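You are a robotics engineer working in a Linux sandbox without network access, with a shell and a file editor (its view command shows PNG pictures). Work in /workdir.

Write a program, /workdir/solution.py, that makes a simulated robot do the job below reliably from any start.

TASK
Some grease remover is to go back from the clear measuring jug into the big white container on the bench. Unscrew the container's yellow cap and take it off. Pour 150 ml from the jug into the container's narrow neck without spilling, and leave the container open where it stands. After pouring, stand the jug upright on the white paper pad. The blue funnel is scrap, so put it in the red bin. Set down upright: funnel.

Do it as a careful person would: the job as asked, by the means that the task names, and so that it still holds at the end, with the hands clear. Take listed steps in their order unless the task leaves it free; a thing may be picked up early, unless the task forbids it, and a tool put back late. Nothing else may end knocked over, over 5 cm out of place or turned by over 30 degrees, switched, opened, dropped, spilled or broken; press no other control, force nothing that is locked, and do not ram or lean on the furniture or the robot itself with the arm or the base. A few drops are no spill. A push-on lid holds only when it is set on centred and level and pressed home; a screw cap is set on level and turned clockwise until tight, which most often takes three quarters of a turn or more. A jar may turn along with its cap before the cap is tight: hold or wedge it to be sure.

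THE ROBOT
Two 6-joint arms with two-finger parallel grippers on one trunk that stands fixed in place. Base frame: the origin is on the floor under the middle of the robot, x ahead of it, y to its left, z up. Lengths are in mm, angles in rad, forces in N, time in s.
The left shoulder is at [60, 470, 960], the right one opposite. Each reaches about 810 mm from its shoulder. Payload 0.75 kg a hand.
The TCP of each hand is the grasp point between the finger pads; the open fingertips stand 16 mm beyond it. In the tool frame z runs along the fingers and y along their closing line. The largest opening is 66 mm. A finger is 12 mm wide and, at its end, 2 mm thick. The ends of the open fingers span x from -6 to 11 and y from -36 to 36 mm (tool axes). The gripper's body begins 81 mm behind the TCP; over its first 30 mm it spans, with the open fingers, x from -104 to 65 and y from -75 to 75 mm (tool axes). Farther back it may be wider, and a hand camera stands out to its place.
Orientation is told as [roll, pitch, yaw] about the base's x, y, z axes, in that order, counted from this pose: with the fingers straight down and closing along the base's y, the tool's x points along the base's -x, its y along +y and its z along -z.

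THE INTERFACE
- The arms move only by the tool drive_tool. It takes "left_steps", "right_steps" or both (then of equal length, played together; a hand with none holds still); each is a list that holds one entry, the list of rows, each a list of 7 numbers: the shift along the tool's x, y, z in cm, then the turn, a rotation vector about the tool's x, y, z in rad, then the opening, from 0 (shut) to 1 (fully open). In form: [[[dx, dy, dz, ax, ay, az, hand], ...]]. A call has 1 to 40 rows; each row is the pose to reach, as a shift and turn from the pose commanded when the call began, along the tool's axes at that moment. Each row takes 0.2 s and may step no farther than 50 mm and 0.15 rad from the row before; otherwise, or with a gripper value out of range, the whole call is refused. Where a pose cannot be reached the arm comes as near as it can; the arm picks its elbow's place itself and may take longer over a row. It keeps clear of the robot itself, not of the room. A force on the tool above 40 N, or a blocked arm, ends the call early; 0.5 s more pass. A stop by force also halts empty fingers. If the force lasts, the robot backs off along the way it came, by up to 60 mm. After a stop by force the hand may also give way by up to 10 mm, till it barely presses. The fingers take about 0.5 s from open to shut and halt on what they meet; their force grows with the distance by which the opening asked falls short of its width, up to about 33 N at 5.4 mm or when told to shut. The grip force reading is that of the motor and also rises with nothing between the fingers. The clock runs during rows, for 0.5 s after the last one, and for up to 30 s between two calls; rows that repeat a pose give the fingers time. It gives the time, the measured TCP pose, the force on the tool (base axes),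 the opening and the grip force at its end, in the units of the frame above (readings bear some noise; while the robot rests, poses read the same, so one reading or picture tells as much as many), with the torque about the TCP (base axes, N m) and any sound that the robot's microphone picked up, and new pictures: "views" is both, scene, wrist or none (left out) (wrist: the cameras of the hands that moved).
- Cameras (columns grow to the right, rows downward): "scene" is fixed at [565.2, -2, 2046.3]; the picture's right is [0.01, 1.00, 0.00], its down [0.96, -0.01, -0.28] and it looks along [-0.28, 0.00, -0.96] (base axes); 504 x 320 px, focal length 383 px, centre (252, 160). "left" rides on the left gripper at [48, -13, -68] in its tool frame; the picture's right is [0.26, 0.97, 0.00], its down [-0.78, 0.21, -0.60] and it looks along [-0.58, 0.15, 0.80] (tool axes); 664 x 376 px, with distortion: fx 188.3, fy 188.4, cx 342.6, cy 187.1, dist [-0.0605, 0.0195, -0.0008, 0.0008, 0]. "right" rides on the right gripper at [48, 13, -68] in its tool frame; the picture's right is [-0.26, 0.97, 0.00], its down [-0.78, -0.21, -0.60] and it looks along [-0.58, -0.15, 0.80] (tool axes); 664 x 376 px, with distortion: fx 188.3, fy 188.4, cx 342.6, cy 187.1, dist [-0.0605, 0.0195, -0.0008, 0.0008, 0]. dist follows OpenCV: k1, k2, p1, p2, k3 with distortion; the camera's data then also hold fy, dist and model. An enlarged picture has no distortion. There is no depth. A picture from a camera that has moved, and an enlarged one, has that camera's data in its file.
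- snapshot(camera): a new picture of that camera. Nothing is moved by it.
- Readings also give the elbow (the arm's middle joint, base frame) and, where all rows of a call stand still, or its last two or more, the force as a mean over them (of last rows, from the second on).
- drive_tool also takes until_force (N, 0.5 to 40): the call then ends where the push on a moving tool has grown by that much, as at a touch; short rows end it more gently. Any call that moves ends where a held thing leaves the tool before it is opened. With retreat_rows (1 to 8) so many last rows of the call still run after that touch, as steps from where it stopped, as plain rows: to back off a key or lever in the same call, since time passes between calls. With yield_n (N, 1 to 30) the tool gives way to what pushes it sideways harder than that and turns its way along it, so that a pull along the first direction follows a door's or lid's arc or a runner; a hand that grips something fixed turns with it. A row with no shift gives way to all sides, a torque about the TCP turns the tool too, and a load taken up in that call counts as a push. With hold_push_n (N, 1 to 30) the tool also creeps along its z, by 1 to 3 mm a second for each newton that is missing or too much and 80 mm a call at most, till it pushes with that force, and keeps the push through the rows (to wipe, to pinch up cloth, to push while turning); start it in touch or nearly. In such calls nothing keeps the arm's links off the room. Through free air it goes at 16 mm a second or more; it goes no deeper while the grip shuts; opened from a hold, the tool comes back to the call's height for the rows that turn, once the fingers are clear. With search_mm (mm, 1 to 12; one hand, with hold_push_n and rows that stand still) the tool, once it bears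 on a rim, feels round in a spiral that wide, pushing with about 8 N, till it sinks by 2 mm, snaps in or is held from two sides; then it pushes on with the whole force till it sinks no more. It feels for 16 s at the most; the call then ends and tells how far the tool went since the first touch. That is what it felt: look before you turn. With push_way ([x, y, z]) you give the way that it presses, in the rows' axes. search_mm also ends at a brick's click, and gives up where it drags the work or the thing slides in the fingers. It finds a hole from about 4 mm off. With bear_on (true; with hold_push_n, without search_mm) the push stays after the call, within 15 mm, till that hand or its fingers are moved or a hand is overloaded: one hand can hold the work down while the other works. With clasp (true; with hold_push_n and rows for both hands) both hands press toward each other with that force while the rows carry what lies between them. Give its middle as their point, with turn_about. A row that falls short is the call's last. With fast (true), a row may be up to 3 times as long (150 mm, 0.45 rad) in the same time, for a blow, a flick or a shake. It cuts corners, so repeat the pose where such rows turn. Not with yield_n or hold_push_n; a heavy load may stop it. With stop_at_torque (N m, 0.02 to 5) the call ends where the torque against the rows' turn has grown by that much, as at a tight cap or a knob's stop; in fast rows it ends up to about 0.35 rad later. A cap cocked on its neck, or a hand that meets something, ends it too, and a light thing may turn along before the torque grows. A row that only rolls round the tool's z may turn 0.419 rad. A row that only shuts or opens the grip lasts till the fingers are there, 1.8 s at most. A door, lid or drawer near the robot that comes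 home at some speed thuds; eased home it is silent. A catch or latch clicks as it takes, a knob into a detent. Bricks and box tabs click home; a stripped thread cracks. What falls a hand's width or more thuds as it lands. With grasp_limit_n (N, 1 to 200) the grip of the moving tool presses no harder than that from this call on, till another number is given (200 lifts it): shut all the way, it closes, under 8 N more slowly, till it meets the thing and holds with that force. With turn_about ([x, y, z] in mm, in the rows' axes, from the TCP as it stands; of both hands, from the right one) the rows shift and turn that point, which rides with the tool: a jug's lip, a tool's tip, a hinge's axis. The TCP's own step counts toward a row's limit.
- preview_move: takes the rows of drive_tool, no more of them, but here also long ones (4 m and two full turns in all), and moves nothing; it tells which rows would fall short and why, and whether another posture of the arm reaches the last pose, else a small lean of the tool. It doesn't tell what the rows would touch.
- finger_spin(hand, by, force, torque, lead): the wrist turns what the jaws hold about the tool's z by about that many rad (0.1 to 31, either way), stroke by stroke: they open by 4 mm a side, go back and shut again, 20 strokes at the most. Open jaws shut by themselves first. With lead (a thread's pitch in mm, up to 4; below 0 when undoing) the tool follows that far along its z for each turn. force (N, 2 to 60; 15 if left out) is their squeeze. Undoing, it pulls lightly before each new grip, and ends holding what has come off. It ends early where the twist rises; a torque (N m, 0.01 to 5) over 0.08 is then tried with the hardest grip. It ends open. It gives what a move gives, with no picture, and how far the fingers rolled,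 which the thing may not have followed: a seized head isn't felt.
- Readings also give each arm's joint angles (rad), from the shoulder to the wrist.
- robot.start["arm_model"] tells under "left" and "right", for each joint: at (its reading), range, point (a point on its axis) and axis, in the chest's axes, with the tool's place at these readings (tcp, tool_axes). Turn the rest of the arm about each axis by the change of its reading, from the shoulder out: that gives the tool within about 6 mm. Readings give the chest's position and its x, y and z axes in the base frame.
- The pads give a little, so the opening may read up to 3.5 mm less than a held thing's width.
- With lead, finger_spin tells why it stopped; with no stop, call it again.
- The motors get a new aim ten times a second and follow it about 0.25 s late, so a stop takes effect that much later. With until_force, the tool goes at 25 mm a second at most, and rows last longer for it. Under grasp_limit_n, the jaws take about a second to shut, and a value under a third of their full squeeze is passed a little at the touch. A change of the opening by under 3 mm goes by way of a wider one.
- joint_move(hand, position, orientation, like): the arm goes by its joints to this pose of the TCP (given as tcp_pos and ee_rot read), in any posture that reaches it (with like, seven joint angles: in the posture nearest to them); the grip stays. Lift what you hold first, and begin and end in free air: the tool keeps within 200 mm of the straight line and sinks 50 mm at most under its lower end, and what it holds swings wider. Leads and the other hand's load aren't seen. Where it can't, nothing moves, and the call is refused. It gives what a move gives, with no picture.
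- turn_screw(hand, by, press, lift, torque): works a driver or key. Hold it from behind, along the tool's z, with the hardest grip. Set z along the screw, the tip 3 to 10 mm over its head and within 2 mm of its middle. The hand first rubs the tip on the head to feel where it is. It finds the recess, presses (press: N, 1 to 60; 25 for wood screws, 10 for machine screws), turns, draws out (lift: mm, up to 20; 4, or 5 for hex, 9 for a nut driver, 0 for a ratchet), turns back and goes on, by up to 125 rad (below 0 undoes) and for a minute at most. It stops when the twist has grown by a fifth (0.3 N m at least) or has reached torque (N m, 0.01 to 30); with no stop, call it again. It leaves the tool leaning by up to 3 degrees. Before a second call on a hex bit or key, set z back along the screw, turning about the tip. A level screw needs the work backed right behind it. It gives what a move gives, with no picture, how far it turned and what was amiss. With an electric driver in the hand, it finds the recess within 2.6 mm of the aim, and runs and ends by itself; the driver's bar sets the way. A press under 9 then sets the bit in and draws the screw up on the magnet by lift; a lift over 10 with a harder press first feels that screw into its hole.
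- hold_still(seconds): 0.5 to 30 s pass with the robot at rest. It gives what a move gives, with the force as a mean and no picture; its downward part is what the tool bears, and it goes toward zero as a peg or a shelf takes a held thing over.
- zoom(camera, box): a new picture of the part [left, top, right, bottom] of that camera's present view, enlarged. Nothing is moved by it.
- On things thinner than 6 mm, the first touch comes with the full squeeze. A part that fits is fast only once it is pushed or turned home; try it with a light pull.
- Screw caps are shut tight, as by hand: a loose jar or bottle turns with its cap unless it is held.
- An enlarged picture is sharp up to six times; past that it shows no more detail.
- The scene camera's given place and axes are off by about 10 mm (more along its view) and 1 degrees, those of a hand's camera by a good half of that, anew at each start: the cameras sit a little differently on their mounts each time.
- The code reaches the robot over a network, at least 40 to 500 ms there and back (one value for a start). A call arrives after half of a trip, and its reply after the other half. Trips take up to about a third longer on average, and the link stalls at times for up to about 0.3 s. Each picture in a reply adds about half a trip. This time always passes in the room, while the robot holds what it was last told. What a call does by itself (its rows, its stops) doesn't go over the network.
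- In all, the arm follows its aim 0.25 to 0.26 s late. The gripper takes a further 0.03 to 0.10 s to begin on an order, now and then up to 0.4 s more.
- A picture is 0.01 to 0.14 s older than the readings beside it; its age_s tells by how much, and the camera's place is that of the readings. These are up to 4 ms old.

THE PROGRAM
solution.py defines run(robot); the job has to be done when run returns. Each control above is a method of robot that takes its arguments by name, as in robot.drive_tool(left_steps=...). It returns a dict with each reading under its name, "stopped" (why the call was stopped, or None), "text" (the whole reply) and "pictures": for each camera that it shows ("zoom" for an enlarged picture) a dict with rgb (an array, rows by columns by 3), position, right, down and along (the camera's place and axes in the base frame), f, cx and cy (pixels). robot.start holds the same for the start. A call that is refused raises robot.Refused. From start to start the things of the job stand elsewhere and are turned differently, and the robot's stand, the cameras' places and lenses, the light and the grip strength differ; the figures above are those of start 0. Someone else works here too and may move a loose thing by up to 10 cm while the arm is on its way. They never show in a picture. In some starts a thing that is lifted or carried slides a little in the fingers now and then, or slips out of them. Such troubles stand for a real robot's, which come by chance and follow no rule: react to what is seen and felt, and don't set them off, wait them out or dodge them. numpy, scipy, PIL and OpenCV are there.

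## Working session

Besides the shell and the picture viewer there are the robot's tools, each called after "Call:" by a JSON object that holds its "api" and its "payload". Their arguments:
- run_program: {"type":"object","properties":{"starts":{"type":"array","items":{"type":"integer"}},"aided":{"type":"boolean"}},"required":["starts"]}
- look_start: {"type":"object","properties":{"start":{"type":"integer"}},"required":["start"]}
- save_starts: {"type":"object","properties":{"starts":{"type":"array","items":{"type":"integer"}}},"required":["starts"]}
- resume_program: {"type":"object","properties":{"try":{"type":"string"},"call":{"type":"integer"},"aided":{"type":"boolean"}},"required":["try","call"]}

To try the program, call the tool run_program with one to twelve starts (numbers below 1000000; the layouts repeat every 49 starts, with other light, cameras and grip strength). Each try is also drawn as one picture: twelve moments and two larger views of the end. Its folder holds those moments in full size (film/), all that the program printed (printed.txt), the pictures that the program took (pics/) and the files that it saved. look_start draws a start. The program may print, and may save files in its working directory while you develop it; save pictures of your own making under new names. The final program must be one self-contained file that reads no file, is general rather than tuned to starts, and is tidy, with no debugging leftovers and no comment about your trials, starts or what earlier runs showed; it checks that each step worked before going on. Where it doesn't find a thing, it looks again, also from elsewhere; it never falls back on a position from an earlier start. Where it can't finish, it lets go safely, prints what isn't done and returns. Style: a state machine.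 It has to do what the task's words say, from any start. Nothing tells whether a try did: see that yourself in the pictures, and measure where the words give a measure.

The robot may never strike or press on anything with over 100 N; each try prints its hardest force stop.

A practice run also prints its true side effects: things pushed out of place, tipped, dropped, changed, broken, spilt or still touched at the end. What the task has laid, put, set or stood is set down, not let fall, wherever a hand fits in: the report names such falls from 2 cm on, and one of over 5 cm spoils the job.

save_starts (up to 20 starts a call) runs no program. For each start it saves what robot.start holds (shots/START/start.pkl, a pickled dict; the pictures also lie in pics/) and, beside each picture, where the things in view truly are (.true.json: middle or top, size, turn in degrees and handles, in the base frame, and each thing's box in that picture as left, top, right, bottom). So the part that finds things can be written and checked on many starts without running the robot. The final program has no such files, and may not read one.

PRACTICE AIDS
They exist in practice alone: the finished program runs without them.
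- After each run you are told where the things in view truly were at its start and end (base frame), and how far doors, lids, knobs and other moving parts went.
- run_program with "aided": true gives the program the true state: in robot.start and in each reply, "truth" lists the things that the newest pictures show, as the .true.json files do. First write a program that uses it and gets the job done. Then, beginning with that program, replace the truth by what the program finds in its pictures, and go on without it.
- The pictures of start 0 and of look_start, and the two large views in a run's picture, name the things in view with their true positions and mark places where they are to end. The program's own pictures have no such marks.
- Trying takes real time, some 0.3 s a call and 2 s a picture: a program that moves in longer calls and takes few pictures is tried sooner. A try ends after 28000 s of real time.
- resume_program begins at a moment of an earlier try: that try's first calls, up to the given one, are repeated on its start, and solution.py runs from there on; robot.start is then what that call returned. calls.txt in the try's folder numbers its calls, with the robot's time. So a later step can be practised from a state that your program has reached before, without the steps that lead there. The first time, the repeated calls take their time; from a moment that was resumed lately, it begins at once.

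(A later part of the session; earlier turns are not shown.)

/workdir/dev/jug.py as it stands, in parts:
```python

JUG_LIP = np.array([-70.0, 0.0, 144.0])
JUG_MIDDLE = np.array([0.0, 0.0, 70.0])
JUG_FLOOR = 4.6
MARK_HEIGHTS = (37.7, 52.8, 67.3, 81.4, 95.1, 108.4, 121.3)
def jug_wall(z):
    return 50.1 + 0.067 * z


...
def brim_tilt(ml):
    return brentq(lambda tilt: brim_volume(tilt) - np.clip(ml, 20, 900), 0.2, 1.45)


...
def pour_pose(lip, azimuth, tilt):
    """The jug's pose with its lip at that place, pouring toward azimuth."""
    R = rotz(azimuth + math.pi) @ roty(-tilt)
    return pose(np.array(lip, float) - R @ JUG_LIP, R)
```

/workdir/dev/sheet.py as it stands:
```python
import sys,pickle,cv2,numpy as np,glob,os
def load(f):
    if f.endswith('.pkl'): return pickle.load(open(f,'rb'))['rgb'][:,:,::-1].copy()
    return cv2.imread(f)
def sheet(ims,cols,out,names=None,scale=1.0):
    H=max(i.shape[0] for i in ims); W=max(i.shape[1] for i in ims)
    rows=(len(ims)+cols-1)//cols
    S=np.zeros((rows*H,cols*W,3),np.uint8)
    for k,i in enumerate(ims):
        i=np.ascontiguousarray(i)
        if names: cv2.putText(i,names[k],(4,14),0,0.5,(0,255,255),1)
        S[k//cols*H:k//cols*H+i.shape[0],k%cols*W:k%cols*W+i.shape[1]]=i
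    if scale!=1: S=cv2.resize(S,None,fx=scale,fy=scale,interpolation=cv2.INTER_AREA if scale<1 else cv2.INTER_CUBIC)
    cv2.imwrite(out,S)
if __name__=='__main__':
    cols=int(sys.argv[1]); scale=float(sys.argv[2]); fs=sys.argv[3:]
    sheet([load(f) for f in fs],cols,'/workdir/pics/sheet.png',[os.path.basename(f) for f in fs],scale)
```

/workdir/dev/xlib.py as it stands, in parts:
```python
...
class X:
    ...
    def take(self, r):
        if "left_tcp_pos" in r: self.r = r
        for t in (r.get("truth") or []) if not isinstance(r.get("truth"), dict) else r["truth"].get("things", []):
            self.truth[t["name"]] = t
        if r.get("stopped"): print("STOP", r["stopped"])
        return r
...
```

```bash
cd /workdir; mkdir -p src; cp dev/base.py dev/base_old.py; cat > src/a_base.py <<'E'
"""Pours 150 ml from the measuring jug back into the container, then puts the jug and the funnel away.

The overhead camera finds the things and the hand cameras refine each grasp, both by fitting outlines of known
shapes. One hand holds the container while the other unscrews the cap. The right hand pours while the left
hand's camera watches the neck, the lip and the liquid from the side. Lengths are in mm, angles in rad.
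"""
import itertools
import math
from typing import NamedTuple

import cv2
import numpy as np
from scipy.optimize import brentq
from scipy.spatial.transform import Rotation

AMOUNT = 150.0
BENCH = 800.0
CAP_HEIGHT, MOUTH_HEIGHT = 275.0, 266.0
UP = np.array([0.0, 0.0, 1.0])
OTHER = {"left": "right", "right": "left"}


class Setback(Exception):
    """A step did not work; the state machine looks again and tries anew."""


# ---------------------------------------------------------------- geometry

def unit(v):
    return np.asarray(v, float) / np.linalg.norm(v)


def rotz(a):
    c, s = math.cos(a), math.sin(a)
    return np.array([[c, -s, 0], [s, c, 0], [0, 0, 1.0]])


def roty(a):
    c, s = math.cos(a), math.sin(a)
    return np.array([[c, 0, s], [0, 1.0, 0], [-s, 0, c]])


def turn(vector):
    return cv2.Rodrigues(np.asarray(vector, float))[0]


def rotvec(R):
    return Rotation.from_matrix(R).as_rotvec()


def heading(a):
    return np.array([math.cos(a), math.sin(a), 0.0])


def wrap(a):
    return (a + math.pi) % (2 * math.pi) - math.pi


def pose(p, R=np.eye(3)):
    T = np.eye(4)
    T[:3, :3], T[:3, 3] = R, p
    return T


def inverse(T):
    return pose(-T[:3, 3] @ T[:3, :3], T[:3, :3].T)


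def carry(T, points):
    return np.asarray(points, float) @ T[:3, :3].T + T[:3, 3]


def yaw_of(T):
    return math.atan2(T[1, 0], T[0, 0])


def tilt_of(T):
    return math.acos(min(1.0, T[2, 2]))


def apart(A, B):
    return float(np.linalg.norm(A[:3, 3] - B[:3, 3]))


def shifted(T, by):
    return pose(T[:3, 3] + by, T[:3, :3])


def backed(T, distance):
    return shifted(T, -distance * T[:3, 2])


def swung(T, centre, vector):
    """T turned about a point by a rotation vector, both in the base frame."""
    R = turn(vector)
    return pose(centre + R @ (T[:3, 3] - centre), R @ T[:3, :3])


def moved(T, x, pivot):
    """T shifted by x[:3] and turned by x[3:6] about its own point pivot."""
    return shifted(swung(T, carry(T, pivot), x[3:6]), x[:3])


def blend(A, B, t):
    return pose(A[:3, 3] + t * (B[:3, 3] - A[:3, 3]), A[:3, :3] @ turn(t * rotvec(A[:3, :3].T @ B[:3, :3])))


def line(*corners):
    """Poses close together on straight lines through the corners."""
    poses = [corners[0]]
    for A, B in zip(corners, corners[1:]):
        n = max(1, math.ceil(apart(A, B) / 25), math.ceil(np.linalg.norm(rotvec(A[:3, :3].T @ B[:3, :3])) / 0.15))
        poses += [blend(A, B, (i + 1) / n) for i in range(n)]
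    return poses


def ring(r, z, n=48):
    a = np.arange(n) * 2 * math.pi / n
    return np.stack([r * np.cos(a), r * np.sin(a), np.full(n, float(z))], 1)


def box(xs, ys, zs):
    return np.array([[x, y, z] for z in zs for x in xs for y in ys], float)


# ---------------------------------------------------------------- kinematics

R_DOWN = np.diag([-1.0, 1.0, -1.0])
SHOULDER = {"left": np.array([60.0, 470.0, 960.0]), "right": np.array([60.0, -470.0, 960.0])}
MIRROR = {"left": np.array([-1.0, 1, 1, -1, 1, -1]), "right": np.ones(6)}
UPPER, FORE, HAND, CRANK = 305.9, 300.0, 199.7, 0.196
Q_LO = np.array([-3.054, -1.815, 0.035, -3.054, -1.832, -3.054])
Q_HI = np.array([3.054, 1.221, 3.106, 3.054, 2.199, 3.054])
PARK = np.array([-0.7, -0.45, 1.7, 0.0, 1.7, 0.0])
LENS = {"left": np.array([48.0, -13.0, -68.0]), "right": np.array([48.0, 13.0, -68.0])}


def tool(p, azimuth, dip):
    """Fingers that point along azimuth and dip below the level, close level and have the camera underneath."""
    return pose(p, rotz(azimuth) @ roty(dip - math.pi / 2) @ R_DOWN)


def gaze(side, eye, target, aside=0.0):
    """The tool's pose that has its camera at eye and the target in the picture, clear of the fingers."""
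    d = unit(target - eye)
    R = tool(eye, math.atan2(d[1], d[0]) + aside, 0.2 - math.asin(d[2]))[:3, :3]
    return pose(eye - R @ LENS[side], R)


def hinges(angles, i, j):
    R = np.tile(np.eye(3), (len(angles), 1, 1))
    R[:, i, i] = R[:, j, j] = np.cos(angles)
    R[:, j, i], R[:, i, j] = np.sin(angles), -np.sin(angles)
    return R


def chain(side, Q):
    """Elbows, wrists and tool poses for rows of joint angles."""
    q = (np.atleast_2d(Q) * MIRROR[side]).T
    base = hinges(q[0], 0, 1)
    elbow = SHOULDER[side] + (base @ hinges(q[1] + CRANK, 2, 0))[:, :, 2] * UPPER
    fore = base @ hinges(q[1] + q[2], 2, 0)
    wrist = elbow + fore[:, :, 2] * FORE
    T = np.tile(np.eye(4), (len(wrist), 1, 1))
    T[:, :3, :3] = fore @ hinges(q[3], 0, 1) @ hinges(q[4], 2, 0) @ hinges(q[5], 0, 1)
    T[:, :3, 3] = wrist + T[:, :3, 2] * HAND
    return elbow, wrist, T


def fk(side, q):
    return chain(side, q)[2][0]


def ik(side, T):
    w = T[:3, 3] - T[:3, 2] * HAND - SHOULDER[side]
    c = (w @ w - UPPER ** 2 - FORE ** 2) / (2 * UPPER * FORE)
    if abs(c) > 0.99:
        return []
    bend = math.acos(c)
    q0 = math.atan2(w[1], w[0])
    q1 = math.atan2(math.hypot(w[0], w[1]), w[2]) - math.atan2(FORE * math.sin(bend), UPPER + FORE * c) - CRANK
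    W = (rotz(q0) @ roty(q1 + bend + CRANK)).T @ T[:3, :3]
    both = (np.array([q0, q1, bend + CRANK, math.atan2(s * W[1, 2], s * W[0, 2]), s * math.acos(max(-1, min(1, W[2, 2]))),
                      math.atan2(s * W[2, 1], -s * W[2, 0])]) * MIRROR[side] for s in (1, -1))
    return [q for q in both if np.all(q > Q_LO + 0.04) and np.all(q < Q_HI - 0.04)]


def trace(side, poses, near):
    """Joint angles along the poses, each in the posture nearest to the one before; None if out of reach."""
    Q = []
    for T in poses:
        options = ik(side, T)
        if not options:
            return None
        near = min(options, key=lambda q: np.abs(q - near).sum())
        Q.append(near)
    return np.array(Q)


def traces(side, poses):
    """The joint paths along the poses, one for each posture of the wrist."""
    return [Q for Q in (trace(side, poses, q) for q in ik(side, poses[0])) if Q is not None]


def resampled(side, Q, stride, swing):
    """The joint path in even steps, none of which takes the tool farther than stride or a joint than swing."""
    fine = np.vstack([np.linspace(a, b, int(np.abs(b - a).max() / 0.04) + 2)[:-1] for a, b in zip(Q, Q[1:])] + [Q[-1]])
    T = chain(side, fine)[2]
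    spin = np.linalg.norm(np.diff(T[:, :3, :3], axis=0), axis=(1, 2)) / math.sqrt(2)
    size = np.max([np.linalg.norm(np.diff(T[:, :3, 3], axis=0), axis=1) / stride, spin / swing,
                   np.abs(np.diff(fine, axis=0)).max(1) / swing], axis=0)
    s = np.append(0, np.cumsum(size + 1e-9))
    even = np.linspace(0, s[-1], math.ceil(s[-1]) + 1)
    return np.stack([np.interp(even, s, joint) for joint in fine.T], 1)
E
python3 - <<'E'
s=open('/workdir/dev/jug.py').read()
s=s.replace('\n\nJUG_LIP =','\n\n# ---------------------------------------------------------------- the jug and its liquid\n\nJUG_LIP =',1)
open('/workdir/src/b_jug.py','w').write(s)
E
cat > src/e_room.py <<'E'


# ---------------------------------------------------------------- obstacles and routes

# Blocks stand on the bench: name, middle x and y, half sizes, corner radius and height, in the thing's frame.
BLOCKS = {
    "container": [("body", 0, 0, 92, 64, 34, 135), ("body", -45, 0, 47, 64, 34, 220), ("body", 0, 0, 26, 64, 3, 222),
                  ("body", -22, 0, 54, 46, 25, 243), ("bar", 57, 0, 31, 11, 10, 243), ("neck", 0, 0, 24, 24, 24, 286)],
    "jug": [("jug", 0, 0, 59, 59, 59, 145), ("jug", -55, 0, 15, 15, 15, 145), ("handle", 78, 0, 22, 11, 3, 142)],
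    "bin": [("bin", -71, 2, 3, 114, 0, 132), ("bin", 71, 2, 3, 114, 0, 132), ("bin", 0, 114, 73, 3, 0, 132),
            ("bin", 0, -120, 73, 9, 0, 72), ("gauge", 250, 10, 150, 60, 20, 230)],
    "funnel": [("funnel", 0, 0, 58, 58, 58, 14), ("funnel", 0, 0, 42, 42, 42, 35), ("funnel", 0, 0, 26, 26, 26, 55),
               ("funnel", 66, 0, 12, 12, 12, 6), ("spout", 0, 0, 9, 9, 9, 125)],
    "pad": [("pad", 0, 0, 74, 53, 0, 9)],
    "cap": [("cap", 0, 0, 24, 24, 24, 26)],
}
FIXED = [("bench", 700, 0, 510, 1500, 0, 0), ("stand", -100, 0, 290, 800, 0, 35)] + [
    ("stand", 60, y, r, r, r, top) for y in (-470, 470) for r, top in ((100, 60), (68, 225))]


def balls(points, radius):
    return np.column_stack([points, np.full(len(points), float(radius))])


def hand_balls(opening):
    fingers = [balls(box(xs, (-33 * opening - r, 33 * opening + r), (z,)), r) for xs, z, r in (
        ((0, 8), 14, 2), ((-7, 10), 0, 4), ((-12, 0, 15), -20, 8), ((-16, 2, 20), -42, 12), ((-10, 12), -66, 12))]
    return np.vstack(fingers + [balls(box((-23, 18), (-64, -32, 0, 32, 64), (-90,)), 14),
                                balls(box((53,), (-14, 14), (-76, -90)), 14),
                                balls(box((-60, -90), (-10, 10), (-122,)), 25),
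                                balls(box((0,), (0,), (-130, -165, -200)), 40)])


LOAD_BALLS = {
    "jug": balls(np.vstack([ring(jug_wall(z) - 8, z, 14) for z in (8, 40, 72, 104, 136)] + [[[-62, 0, 138]]]), 8),
    "funnel": balls(np.vstack([ring(53.5, 4, 28), ring(32, 32, 10), [[73, 0, 4], [66, 7, 4], [66, -7, 4]]]), 4),
    "cap": balls(ring(13, 11, 6), 11),
}


class Load(NamedTuple):
    """A thing in a hand: its name, the tool's pose in the thing's frame, and how far it may tilt on the way."""
    name: str
    grip: np.ndarray
    tilt: float = math.pi


def short_of(value, wanted, scale):
    return float((np.maximum(wanted - np.asarray(value), 0) ** 2).sum()) / scale ** 2


class Room:
    """Where the things stand, how the arms are posed and what they hold."""

    def __init__(self):
        self.things = {}
        self.joints = {side: PARK for side in OTHER}
        self.loads = {side: None for side in OTHER}

    def supposing(self, side=None, q=None, **things):
        """A copy with an arm posed otherwise, or with things put elsewhere or (None) taken away."""
        room = Room()
        room.things = {name: T for name, T in {**self.things, **things}.items() if T is not None}
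        room.joints, room.loads = {**self.joints, **({side: q} if side else {})}, dict(self.loads)
        return room

    def blocks(self, skip):
        far = max([570] + [T[0, 3] + 80 for T in self.things.values()])
        rows = [(*block, 0.0) for block in FIXED + [("equipment", far + 400, 0, 400, 1500, 0, 105)]]
        for thing, T in self.things.items():
            rows += [(name, *carry(T, [x, y, 0])[:2], *size, yaw_of(T)) for name, x, y, *size in BLOCKS[thing]]
        return np.array([row[1:] for row in rows if row[0] not in skip]).T

    def distances(self, centres, skip=()):
        """From each point to each block."""
        x, y, half_x, half_y, r, top, yaw = self.blocks(skip).astype(np.float32)
        centres = centres.astype(np.float32)
        dx, dy = centres[..., :1] - x, centres[..., 1:2] - y
        a = np.abs(dx * np.cos(yaw) + dy * np.sin(yaw)) - (half_x - r)
        b = np.abs(dy * np.cos(yaw) - dx * np.sin(yaw)) - (half_y - r)
        flat = np.hypot(np.maximum(a, 0), np.maximum(b, 0)) + np.minimum(np.maximum(a, b), 0) - r
        high = centres[..., 2:] - (np.float32(BENCH) + top)
        return np.hypot(np.maximum(flat, 0), np.maximum(high, 0)) + np.minimum(np.maximum(flat, high), 0)

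    def body(self, side, Q, opening, load):
        """The arm as balls (middles for each pose, radii): the hand, the forearm, the upper arm and the load."""
        elbow, wrist, T = chain(side, Q)

        def in_hand(b):
            return b[:, :3] @ T[:, :3, :3].transpose(0, 2, 1) + T[:, None, :3, 3], b[:, 3]

        def link(a, b, shares):
            return a[:, None] + np.array(shares)[:, None] * (b - a)[:, None], np.full(len(shares), 36.0)

        held = LOAD_BALLS[load.name] if load else np.zeros((0, 4))
        held = np.column_stack([carry(inverse(load.grip), held[:, :3]), held[:, 3]]) if load else held
        return (in_hand(hand_balls(opening)), link(wrist, elbow, (0.15, 0.3, 0.45, 0.6, 0.8, 1.0)),
                link(elbow, SHOULDER[side], (0.2, 0.4, 0.6)), in_hand(held))

    def gaps(self, side, Q, opening=1.0, load=None, skip=(), load_skip=()):
        """For each pose the clearances to each block, to the other arm and to the arm's own links."""
        def joined(*parts):
            return np.concatenate([p[0] for p in parts], 1), np.concatenate([p[1] for p in parts])

        def between(a, b):
            d = np.linalg.norm(a[0][:, :, None].astype(np.float32) - b[0][:, None].astype(np.float32), axis=-1)
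            return (d - a[1][:, None] - b[1]).min((1, 2))[:, None]

        hand, fore, upper, held = self.body(side, Q, opening, load)
        arm = joined(hand, fore)
        other = joined(*self.body(OTHER[side], self.joints[OTHER[side]], 1.0, self.loads[OTHER[side]]))
        front = joined((hand[0][:, :-3], hand[1][:-3]), held)
        columns = [(self.distances(arm[0], skip) - arm[1][:, None]).min(1),
                   between(joined(arm, held), other) - 15, between(front, joined(fore, upper)) + 10]
        if load:
            columns.append((self.distances(held[0], load_skip) - held[1][:, None]).min(1))
        return np.hstack(columns)

    def cost(self, side, Q, opening=1.0, load=None, skip=(), load_skip=(), precise=True):
        """How awkward a joint path is: near things or joint limits, with the elbow or the wrist too straight."""
        if Q is None:
            return math.inf
        bend = Q[:, 2].min() - CRANK - (0.2 if load and load.name == "jug" else 0)
        jump = np.abs(np.diff(Q, axis=0)).max(initial=0)
        if bend < 0.65 or jump > 1.0:
            return math.inf
        gap = self.gaps(side, Q, opening, load, skip, load_skip).min(0)
        if gap.min() < 0:
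            return math.inf
        return (short_of(gap, 25, 14) + short_of(gap, 8, 3) + short_of(bend, 1.1, 0.12) + short_of(-jump, -0.3, 0.3)
                + short_of(np.minimum(Q - Q_LO, Q_HI - Q).min(), 0.3, 0.12)
                + short_of(np.abs(Q[:, 4]).min(), 0.4, 0.2) * precise + 0.15 * np.abs(Q[:, [3, 5]]).mean())

    def route(self, side, goal, opening=1.0):
        """A joint path to the goal that keeps well off everything, and keeps a load upright enough."""
        start, load = self.joints[side], self.loads[side]
        A, B = fk(side, start), fk(side, goal)
        ends = self.gaps(side, np.array([start, goal]), opening, load) - 3
        least_bend = min(start[2], goal[2], CRANK + 1.3) - 0.02
        rng = np.random.default_rng(0)
        found = []
        for attempt in range(900):
            corners = [start]
            for t in ([], [rng.uniform()], [rng.uniform(0, 0.3), rng.uniform(0.7, 1)])[attempt and 1 + attempt % 2]:
                via = backed(shifted(blend(A, B, t), rng.normal(0, 45, 3) + UP * rng.uniform(0, 220)), rng.uniform(0, 80))
                near = start + t * (goal - start)
                Q = trace(side, [via], near)
                if Q is None or (not load and attempt % 3 == 0):
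                    Q = [np.clip(near + rng.normal(0, 0.25, 6) + [0, -0.35, 0.1, 0, 0, 0], Q_LO + 0.1, Q_HI - 0.1)]
                corners.append(Q[0])
            Q = resampled(side, np.array(corners + [goal]), 25, 0.15)
            if Q[:, 2].min() < least_bend or (found and len(Q) >= len(found[-1])):
                continue
            T = chain(side, Q)[2]
            if load and np.min((T @ inverse(load.grip))[:, 2, 2]) < math.cos(load.tilt):
                continue
            way = np.arange(len(Q))[:, None] * 3.0
            need = np.minimum(np.minimum(ends[0] + way, ends[1] + way[::-1]), 30 if attempt < 600 else 15)
            if np.all(self.gaps(side, Q, opening, load) >= need):
                found.append(Q)
            if found and (attempt == 0 or attempt > 120):
                break
        if not found:
            raise Setback(f"no free way for the {side} arm")
        return found[-1]
E
cat > src/f_plan.py <<'E'


# ---------------------------------------------------------------- choosing grasps and places

BAR = np.array([77.0, 0.0, 192.0])
BAR_OPENING, HANDLE_OPENING, BOW_OPENING, SPOUT_OPENING = 0.8, 0.5, 0.8, 0.6
JUG_SAG = math.radians(9)
JUG_CARRY_TILT = math.radians(33)
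JUG_SHOW_TILT = math.radians(24)
LIP_PLACE = np.array([-3.0, 0.0, 31.0])


class Plan(NamedTuple):
    """A grasp or a place: the tool's pose in the thing's frame and the joint path that leads to it."""
    cost: float
    side: str
    grip: np.ndarray
    path: np.ndarray
    extra: object = None


def ranked(plans):
    return sorted((plan for plan in plans if plan.cost < math.inf), key=lambda plan: plan.cost)


def best(plans, what):
    plans = ranked(plans)
    if not plans:
        raise Setback(f"no way to {what}")
    return plans[0]


def bearing(side, p):
    return math.atan2(p[1] - SHOULDER[side][1], p[0] - SHOULDER[side][0])


def holds(room, side):
    """Grasps on the container's handle."""
    C = room.things["container"]
    for aside, dip in itertools.product(np.radians(np.arange(-84, 85, 12)), np.radians([20, 30, 42])):
        grip = tool(BAR, math.pi + aside, dip)
        for Q in traces(side, line(backed(C @ grip, 90), C @ grip)):
            yield Plan(room.cost(side, Q, BAR_OPENING, skip=("bar",)) + 0.5 * aside ** 2 + 2 * dip ** 2, side, grip, Q)


def stroke_poses(T, axis, stroke):
    return [swung(T, axis, UP * a) for a in np.linspace(0, stroke, math.ceil(abs(stroke) / 0.15) + 1)]


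def cap_path(T, axis, stroke):
    arc = stroke_poses(T, axis, stroke)
    return line(backed(T, 80), T)[:-1] + arc[:-1] + line(arc[-1], shifted(backed(arc[-1], 15), UP * 35))


def strokes(room, side):
    """Grasps on the cap, each with the angle by which the hand can take it round."""
    C = room.things["container"]
    cap = carry(C, UP * (CAP_HEIGHT + 3))
    for stroke, aside, dip in itertools.product((1.3, 0.95, 0.7), np.radians([-40, -20, 0, 20, 40]), np.radians([27, 33, 39, 45])):
        T = tool(cap, bearing(side, cap) + aside - stroke / 2, dip)
        for Q in traces(side, cap_path(T, cap, stroke)):
            cost = room.cost(side, Q, skip=("neck",), precise=False) + 2.5 / stroke + 6 * (0.8 - dip) ** 2
            yield Plan(cost, side, inverse(C) @ T, Q, stroke)


def plan_opening(room):
    """Which hand holds the container and how, and how the other one turns the cap."""
    pairs = []
    for holder, turner in OTHER.items():
        turns = ranked(strokes(room.supposing(holder, PARK), turner))[:16]
        for hold in ranked(holds(room.supposing(turner, PARK), holder))[:5]:
            held = room.supposing(holder, hold.path[-1])
            pairs += [hold._replace(extra=plan, cost=hold.cost + plan.cost + held.cost(turner, plan.path, skip=("neck",), precise=False))
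                      for plan in turns]
    return best(pairs, "hold the container and turn its cap")


def cap_places(room, side, bare):
    """Places for the cap in the hand, on bare bench among the other things; bare(points) tells where that is."""
    load = room.loads[side]
    xy = np.array([T[:2, 3] for T in room.things.values()])
    spots = box(np.arange(xy[:, 0].min() + 15, min(xy[:, 0].max(), 540), 25), np.arange(-400, 420, 25), (BENCH,))
    free = room.distances(spots + UP * 2, ("bench",)).min(1)
    good = (free > 55) & bare(spots) & (np.abs(spots[:, 1] - SHOULDER[side][1]) < 400)
    dip = max(-math.asin(load.grip[2, 2]), math.radians(47))
    for p, gap in sorted(zip(spots[good], free[good]), key=lambda a: -min(a[1], 110) + 0.1 * abs(a[0][1]))[:40]:
        for aside in (-0.6, 0, 0.6):
            T = tool(p, bearing(side, p) + aside, dip)
            low = (carry(T @ inverse(load.grip), LOAD_BALLS["cap"][:, :3])[:, 2] - 11).min()
            T = shifted(T, UP * (BENCH - low))
            Q = trace(side, line(shifted(T, UP * 70), T), room.joints[side])
            cost = room.cost(side, Q, load=load, skip=("bench",), load_skip=("bench",)) + short_of(gap, 110, 30)
            yield Plan(cost, side, inverse(pose(p)) @ T, Q, p)


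def sagged(grip):
    """The grip on the jug once its weight has bent the fingers."""
    return swung(grip, grip[:3, 3], grip[:3, 2] * JUG_SAG)


def pour_step(mouth, azimuth, tilt, onset):
    """The jug's pose on its way to the neck: the lip comes in and down as the tilt nears the onset of the flow."""
    early = max(0.0, onset - math.radians(3) - tilt)
    return pour_pose(mouth + rotz(azimuth) @ (LIP_PLACE + early * np.array([-95, 0, 60])), azimuth, tilt)


def pour_tilts(ml):
    """The tilts at which the flow sets in and at which the wanted amount has left."""
    return brim_tilt(ml - 30), brim_tilt(ml - AMOUNT - 55)


def lookouts(room, mouth, azimuth):
    """Places for the left camera, from which it sees the neck and the tilted jug from the side."""
    target = mouth - 55 * heading(azimuth) + UP * 35
    for oblique, distance, aside in itertools.product(np.radians([0, 12, 24]), (290, 250), (0, 0.25)):
        T = gaze("left", mouth + distance * heading(azimuth - math.pi / 2 + oblique) + UP * 50, target, aside)
        for Q in traces("left", [T]):
            cost = room.cost("left", Q, precise=False) + (oblique / 0.3) ** 2 + (290 - distance) / 60 + 3 * aside
            yield Plan(cost, "left", T, Q)


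def pours(room, load, near, ml):
    """Directions in which to pour, each with its lookout."""
    mouth = carry(room.things["container"], UP * MOUTH_HEIGHT)
    onset, last = pour_tilts(ml)
    for azimuth in np.radians(np.arange(110, 211, 10)):
        poses = [pour_step(mouth, azimuth, tilt, onset) @ load.grip for tilt in np.linspace(JUG_SHOW_TILT, last, 8)]
        Q = trace("right", poses, near)
        cost = room.supposing("left", PARK).cost("right", Q, HANDLE_OPENING, load, load_skip=("neck",))
        if cost < math.inf:
            for lookout in ranked(lookouts(room.supposing("right", Q[0]), mouth, azimuth))[:1]:
                cost += lookout.cost + short_of(-np.abs(Q[0] - near).max(), -1.8, 0.3)
                yield Plan(cost, "right", load.grip, Q, (azimuth, lookout.path[0]))


def jug_places(room, load, near):
    """Ways to stand the jug in the hand on the pad and to draw the hand away."""
    centre = carry(room.things["pad"], UP * 9)
    for yaw in np.radians(np.arange(-170, 61, 10)):
        J = pose(centre, rotz(yaw))
        T = J @ load.grip
        Q = trace("right", line(shifted(T, UP * 70), T), near)
        cost = room.cost("right", Q, 0.15, load, load_skip=("bench", "pad", "equipment"))
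        if cost < math.inf:
            away = trace("right", line(T, backed(T, 70)), Q[-1])
            cost += room.cost("right", away, HANDLE_OPENING) + short_of(-np.abs(Q[0] - near).max(), -1.5, 0.3)
            yield Plan(cost, "right", load.grip, Q, yaw)


def handle_grasps(room):
    """Grasps on the jug's handle from the side on which the scale is."""
    J = room.things["jug"]
    for dip in np.radians([10, 18, 26]):
        grip = tool([97, 3, 92], math.pi / 2, dip)
        for Q in traces("right", line(backed(J @ grip, 85), J @ grip)):
            lift = trace("right", line(J @ grip, shifted(J @ sagged(grip), UP * 60)), Q[-1])
            cost = room.cost("right", Q, HANDLE_OPENING, skip=("handle",))
            cost += room.supposing(jug=None).cost("right", lift, 0.15, Load("jug", grip), load_skip=("bench", "pad", "stand"))
            yield Plan(cost, "right", grip, Q)


def jug_jobs(room, ml):
    """Grasps on the jug, judged with the pour and the place on the pad that follow."""
    empty = room.supposing(jug=None)
    for grasp in ranked(handle_grasps(room)):
        load = Load("jug", sagged(grasp.grip))
        for pour in ranked(pours(empty, load, grasp.path[-1], ml))[:1]:
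            for place in ranked(jug_places(empty, load, pour.path[0]))[:1]:
                yield grasp._replace(cost=grasp.cost + pour.cost + place.cost, extra=pour)


def jug_turns(room):
    """Ways to swivel the standing jug by the top of its handle, to where the handle is easy to take."""
    J = room.things["jug"]
    empty = room.supposing(jug=None)
    for yaw in np.radians(np.arange(-110, 1, 22)):
        after = min((plan.cost for plan in handle_grasps(room.supposing(jug=pose(J[:3, 3], rotz(yaw))))), default=math.inf)
        by = (yaw - yaw_of(J)) % (2 * math.pi)
        for angle, lean, roll in itertools.product((by, by - 2 * math.pi), np.radians([-25, 0, 25]), (0, math.pi)):
            if after < math.inf and 0.3 < abs(angle) < 4.2:
                grip = pose([90, 0, 131], roty(lean) @ R_DOWN @ rotz(roll))
                arc = stroke_poses(J @ grip, J[:3, 3], angle)
                for Q in traces("right", line(backed(arc[0], 80), arc[0])[:-1] + arc[:-1] + line(arc[-1], backed(arc[-1], 60))):
                    cost = empty.cost("right", Q, BOW_OPENING) + 2 * after + 0.5 * abs(angle) + 3 * lean ** 2
                    yield Plan(cost, "right", grip, Q, angle)


def funnel_places(room, load, near):
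    """Ways to lower the funnel in the hand into the bin. It may lean on the way in, which eases the reach."""
    B = room.things["bin"]
    for y, yaw, lean in itertools.product((0, 20, 38), np.radians(np.arange(-120, -29, 10)), (0, 0.2, 0.4)):
        F = pose(carry(B, [0, y, 4]), rotz(yaw - math.atan2(load.grip[1, 2], load.grip[0, 2])))
        T = F @ load.grip
        poses = [shifted(swung(T, F[:3, 3], -np.cross(UP, heading(yaw)) * lean * t), UP * (150 + 60 * lean) * t)
                 for t in np.linspace(1, 0, 7)]
        Q = trace("left", poses, near)
        cost = room.cost("left", Q, 0.3, load, load_skip=("bench",))
        if cost < math.inf:
            away = trace("left", line(T, shifted(backed(T, 30), UP * 30)), Q[-1])
            yield Plan(cost + room.cost("left", away, 0.4) + lean + y / 100, "left", load.grip, Q, [inverse(B) @ T for T in poses])


def spout_grasps(room):
    """Grasps on the funnel's spout, from sides that let its tab end along the bin."""
    F = room.things["funnel"]
    for aside, dip in itertools.product(np.radians(np.arange(0, 360, 15)), np.radians([42, 52, 62])):
        grip = tool([0, 0, 112], aside, dip)
        if abs(math.sin(aside)) < 0.8:
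            for Q in traces("left", line(backed(F @ grip, 80), F @ grip)):
                yield Plan(room.cost("left", Q, SPOUT_OPENING, skip=("spout",)) + math.sin(aside) ** 2, "left", grip, Q)


def funnel_jobs(room):
    empty = room.supposing(funnel=None)
    seen = []
    for grasp in ranked(spout_grasps(room)):
        if len(seen) < 10 and not any(np.allclose(grasp.grip, grip) for grip in seen):
            seen.append(grasp.grip)
            for place in ranked(funnel_places(empty, Load("funnel", grasp.grip), grasp.path[-1]))[:1]:
                yield grasp._replace(cost=grasp.cost + place.cost, extra=place)
E
cat > dev/lib.py <<'E'
import glob,sys,os,json,pickle,time
for _f in sorted(glob.glob('/workdir/src/*.py')): exec(compile(open(_f).read(),_f,'exec'))
sys.path.insert(0,'/workdir/dev')
from sheet import sheet
np.set_printoptions(suppress=True,linewidth=200)
L=json.load(open('/workdir/dev/layouts.json'))
def P(f): return pickle.load(open(f if f.startswith('/') else '/workdir/runs/'+f,'rb'))
def true_room(s):
    r=Room()
    for n,(x,y,a) in L[str(s)].items():
        a=math.radians(a); r.things[n]=pose(np.array([x,y,800.])-heading(a)*{'jug':14,'funnel':10}.get(n,0),rotz(a))
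    return r
D=lambda a: int(round(math.degrees(a)))
def azdip(T): return D(math.atan2(T[1,2],T[0,2])),D(-math.asin(T[2,2]))
E
cat > dev/tplan.py <<'E'
exec(open('/workdir/dev/lib.py').read())
what=sys.argv[1]
for s in eval(sys.argv[2]):
    r=true_room(s); t0=time.time(); out=''
    try:
      if what=='open':
        p=plan_opening(r); t=p.extra; C=r.things['container']
        out='%s yaw %d cost %.1f hold %s bend %.2f | turn %s stroke %.2f cost %.1f bend %.2f'%(p.side,D(yaw_of(C)),p.cost,azdip(p.grip),p.path[:,2].min()-CRANK,azdip(C@t.grip),t.extra,t.cost,t.path[:,2].min()-CRANK)
        n=len(r.route(p.side,p.path[0])); r.joints[p.side]=p.path[-1]; m=len(r.route(t.side,t.path[0])); r.joints[p.side]=PARK; r.joints[t.side]=t.path[-1]
        r.loads[t.side]=Load('cap',shifted(t.grip,-UP*264)); c=best(cap_places(r,t.side,lambda p:np.ones(len(p),bool)),'lay'); out+=' | cap %s %.1f routes %d %d %d'%(c.extra[:2].round(),c.cost,n,m,len(r.route(t.side,c.path[0])))
      if what=='jug':
        ps=ranked(jug_jobs(r,320)); out='yaw %4d direct %s '%(D(yaw_of(r.things['jug'])),'%.1f'%ps[0].cost if ps else '-'); g=min((p.cost for p in handle_grasps(r)),default=math.inf); out+='(grasp %.1f) '%g
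        if g>6 or not ps:
            t=best(jug_turns(r),'turn'); out+='turn %d cost %.1f dip %d '%(D(t.extra),t.cost,azdip(t.grip)[1]); r.route('right',t.path[0]); r.things['jug']=r.things['jug']@pose([0,0,0],rotz(t.extra)); ps=ranked(jug_jobs(r,320))
        p=best(ps,'jug'); o=p.extra; out+='| cost %.1f dip %d psi %d pour %.1f bend %.2f q4 %.2f'%(p.cost,azdip(p.grip)[1],D(o.extra[0]),o.cost,o.path[:,2].min()-CRANK,np.abs(o.path[:,4]).min())
        n=len(r.route('right',p.path[0])); J=r.things.pop('jug'); ld=r.loads['right']=Load('jug',sagged(p.grip),JUG_CARRY_TILT); r.joints['right']=trace('right',[shifted(J@ld.grip,UP*60)],p.path[-1])[0]
        k=len(r.route('left',o.extra[1])); r.joints['left']=o.extra[1]; m=len(r.route('right',o.path[0])); r.joints['right']=o.path[0]; pl=best(jug_places(r,ld,o.path[0]),'place'); out+=' place %d %.1f'%(D(pl.extra),pl.cost); out+=' routes %s'%[n,k,m,len(r.route('right',pl.path[0]))]
      if what=='fun':
        p=best(funnel_jobs(r),'funnel'); o=p.extra; B=r.things['bin']; out='cost %.1f grip %s place %.1f %s y %.0f top %s bend %.2f'%(p.cost,azdip(p.grip),o.cost,azdip(B@o.extra[-1]),o.extra[-1][1,3],azdip(B@o.extra[0]),o.path[:,2].min()-CRANK)
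        n=len(r.route('left',p.path[0])); F=r.things.pop('funnel'); ld=r.loads['left']=Load('funnel',p.grip,0.8); r.joints['left']=trace('left',[shifted(F@ld.grip,UP*40)],p.path[-1])[0]
        out+=' gap %.0f'%r.gaps('left',o.path,.3,ld,load_skip=('bench',)).min(); out+=' routes %s'%[n,len(r.route('left',o.path[0]))]
    except Setback as e: out+=' FAIL %s'%e
    print('%2d'%s,out,'%.1fs'%(time.time()-t0),flush=True)
E
export OMP_NUM_THREADS=1 OPENBLAS_NUM_THREADS=1; python3 dev/tplan.py open "range(0,39,2)" > /tmp/a & python3 dev/tplan.py open "range(1,39,2)" > /tmp/b; wait; sort -n /tmp/a /tmp/b
```

```text
 0 right yaw -164 cost 4.5 hold (-168, 20) bend 1.55 | turn (-102, 45) stroke 0.95 cost 3.3 bend 1.15 | cap [350. 350.] 0.2 routes 36 25 23 1.4s
 1 left yaw 90 cost 4.2 hold (180, 20) bend 2.12 | turn (39, 39) stroke 0.95 cost 3.3 bend 1.10 | cap [ 382. -400.] 1.2 routes 34 33 26 1.0s
 2 left yaw 90 cost 4.4 hold (180, 20) bend 2.07 | turn (37, 39) stroke 0.95 cost 3.4 bend 1.07 | cap [ 374. -400.] 0.6 routes 34 33 24 0.9s
 3 left yaw 90 cost 4.4 hold (180, 20) bend 1.73 | turn (29, 39) stroke 0.95 cost 3.3 bend 1.11 | cap [ 520. -400.] 0.6 routes 37 31 25 0.8s
 4 left yaw 90 cost 5.7 hold (180, 20) bend 2.23 | turn (48, 33) stroke 0.70 cost 4.6 bend 1.06 | cap [ 349. -400.] 0.2 routes 33 36 27 0.9s
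 5 left yaw 90 cost 6.6 hold (180, 20) bend 1.76 | turn (37, 33) stroke 0.70 cost 5.0 bend 1.02 | cap [ 530. -225.] 1.3 routes 36 33 20 0.8s
 6 right yaw -92 cost 4.6 hold (180, 30) bend 2.10 | turn (-94, 39) stroke 0.95 cost 3.3 bend 1.09 | cap [323. 400.] 0.2 routes 34 31 28 0.9s
 7 left yaw 90 cost 4.4 hold (180, 20) bend 2.07 | turn (37, 39) stroke 0.95 cost 3.3 bend 1.07 | cap [ 473. -250.] 0.5 routes 34 33 21 1.0s
 8 left yaw 90 cost 4.3 hold (180, 20) bend 2.10 | turn (38, 39) stroke 0.95 cost 3.3 bend 1.09 | cap [ 514. -225.] 0.3 routes 34 33 20 0.9s
 9 left yaw 90 cost 4.2 hold (180, 20) bend 2.14 | turn (39, 39) stroke 0.95 cost 3.3 bend 1.12 | cap [ 300. -375.] 1.2 routes 34 33 24 0.9s
10 left yaw 90 cost 4.4 hold (180, 20) bend 1.88 | turn (32, 39) stroke 0.95 cost 3.3 bend 1.09 | cap [ 329. -175.] 0.4 routes 36 32 27 1.0s
11 left yaw 84 cost 8.5 hold (180, 20) bend 1.94 | turn (44, 33) stroke 0.70 cost 6.0 bend 0.95 | cap [ 529. -350.] 0.2 routes 36 36 25 0.9s
12 left yaw 90 cost 4.1 hold (180, 20) bend 1.80 | turn (20, 39) stroke 1.30 cost 2.8 bend 1.06 | cap [ 489. -400.] 1.1 routes 37 27 25 1.2s
13 left yaw 94 cost 3.7 hold (-168, 20) bend 2.12 | turn (27, 45) stroke 1.30 cost 2.6 bend 1.19 | cap [ 470. -200.] 1.2 routes 31 30 20 1.1s
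14 left yaw 90 cost 4.3 hold (180, 20) bend 2.11 | turn (38, 39) stroke 0.95 cost 3.3 bend 1.10 | cap [ 311. -375.] 1.4 routes 34 33 23 0.9s
15 right yaw -87 cost 4.5 hold (-168, 20) bend 1.43 | turn (-81, 39) stroke 0.95 cost 3.4 bend 1.08 | cap [399. 200.] 0.3 routes 42 28 24 0.8s
16 left yaw 59 cost 3.2 hold (180, 20) bend 1.23 | turn (23, 45) stroke 1.30 cost 2.3 bend 1.28 | cap [ 325. -400.] 0.4 routes 46 28 22 0.9s
17 left yaw 90 cost 5.0 hold (180, 20) bend 1.92 | turn (33, 33) stroke 0.95 cost 3.8 bend 1.08 | cap [ 492. -275.] 0.8 routes 35 34 22 0.9s
18 left yaw 74 cost 4.0 hold (180, 20) bend 1.75 | turn (36, 39) stroke 0.95 cost 3.1 bend 1.09 | cap [ 333. -300.] 1.9 routes 39 33 30 0.9s
19 right yaw -10 cost 5.7 hold (120, 20) bend 1.08 | turn (-97, 45) stroke 1.30 cost 2.6 bend 1.29 | cap [522. 400.] 1.0 routes 29 25 27 1.0s
20 left yaw 90 cost 4.2 hold (180, 20) bend 2.12 | turn (39, 39) stroke 0.95 cost 3.3 bend 1.11 | cap [ 306. -400.] 0.5 routes 34 33 25 0.9s
21 right yaw -85 cost 3.4 hold (168, 20) bend 1.66 | turn (-114, 45) stroke 1.30 cost 2.5 bend 1.38 | cap [326. 400.] 0.2 routes 38 22 23 1.0s
22 left yaw 90 cost 5.1 hold (180, 20) bend 2.00 | turn (35, 33) stroke 0.95 cost 3.8 bend 1.14 | cap [ 344. -100.] 23.1 routes 35 29 25 1.2s
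23 left yaw 90 cost 6.8 hold (180, 20) bend 2.14 | turn (46, 33) stroke 0.70 cost 5.1 bend 1.00 | cap [ 326. -300.] 3.2 routes 34 36 25 0.8s
24 right yaw -82 cost 3.6 hold (180, 30) bend 1.67 | turn (-118, 45) stroke 1.30 cost 2.4 bend 1.10 | cap [299. 400.] 1.3 routes 26 26 26 0.8s
25 right yaw -92 cost 3.9 hold (180, 30) bend 1.61 | turn (-112, 45) stroke 1.30 cost 2.5 bend 1.12 | cap [521. 400.] 0.5 routes 27 24 25 0.9s
26 left yaw 92 cost 11.2 hold (180, 20) bend 1.66 | turn (34, 27) stroke 0.70 cost 7.5 bend 0.97 | cap [ 452. -400.] 0.2 routes 37 35 29 0.7s
27 left yaw 90 cost 3.7 hold (-168, 20) bend 2.12 | turn (27, 45) stroke 1.30 cost 2.6 bend 1.13 | cap [ 449. -300.] 2.9 routes 32 31 21 0.9s
28 right yaw -104 cost 3.7 hold (180, 20) bend 2.03 | turn (-98, 45) stroke 1.30 cost 2.6 bend 1.20 | cap [323. 400.] 0.2 routes 32 27 25 1.2s
29 right yaw -94 cost 3.5 hold (168, 20) bend 1.93 | turn (-117, 45) stroke 1.30 cost 2.5 bend 1.17 | cap [300. 250.] 0.6 routes 33 25 25 1.1s
30 left yaw 124 cost 4.4 hold (168, 20) bend 2.12 | turn (32, 39) stroke 0.95 cost 3.4 bend 1.08 | cap [ 396. -400.] 1.9 routes 30 32 25 1.2s
31 left yaw 90 cost 4.4 hold (180, 20) bend 2.08 | turn (37, 39) stroke 0.95 cost 3.3 bend 1.07 | cap [ 321. -375.] 1.4 routes 34 33 24 0.9s
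32 left yaw -176 cost 4.9 hold (156, 20) bend 1.46 | turn (53, 45) stroke 0.95 cost 3.3 bend 1.09 FAIL no way to lay 1.1s
33 left yaw 90 cost 4.2 hold (180, 20) bend 2.12 | turn (39, 39) stroke 0.95 cost 3.3 bend 1.10 | cap [ 338. -400.] 0.2 routes 34 33 27 1.0s
34 left yaw 90 cost 9.1 hold (180, 20) bend 1.67 | turn (35, 33) stroke 0.70 cost 6.3 bend 0.94 | cap [ 404. -375.] 0.7 routes 37 34 25 0.7s
35 left yaw 90 cost 3.9 hold (180, 20) bend 1.85 | turn (22, 39) stroke 1.30 cost 2.7 bend 1.10 FAIL no way to lay 1.0s
36 left yaw 90 cost 4.3 hold (180, 20) bend 2.08 | turn (38, 39) stroke 0.95 cost 3.3 bend 1.08 | cap [ 538. -200.] 3.9 routes 34 33 22 0.9s
37 left yaw 90 cost 5.6 hold (180, 20) bend 1.72 | turn (29, 33) stroke 0.95 cost 4.1 bend 1.03 | cap [ 504. -400.] 1.3 routes 37 33 27 0.9s
38 left yaw 90 cost 4.0 hold (180, 20) bend 1.81 | turn (21, 39) stroke 1.30 cost 2.8 bend 1.07 | cap [ 342. -175.] 1.4 routes 37 27 34 1.4s
```

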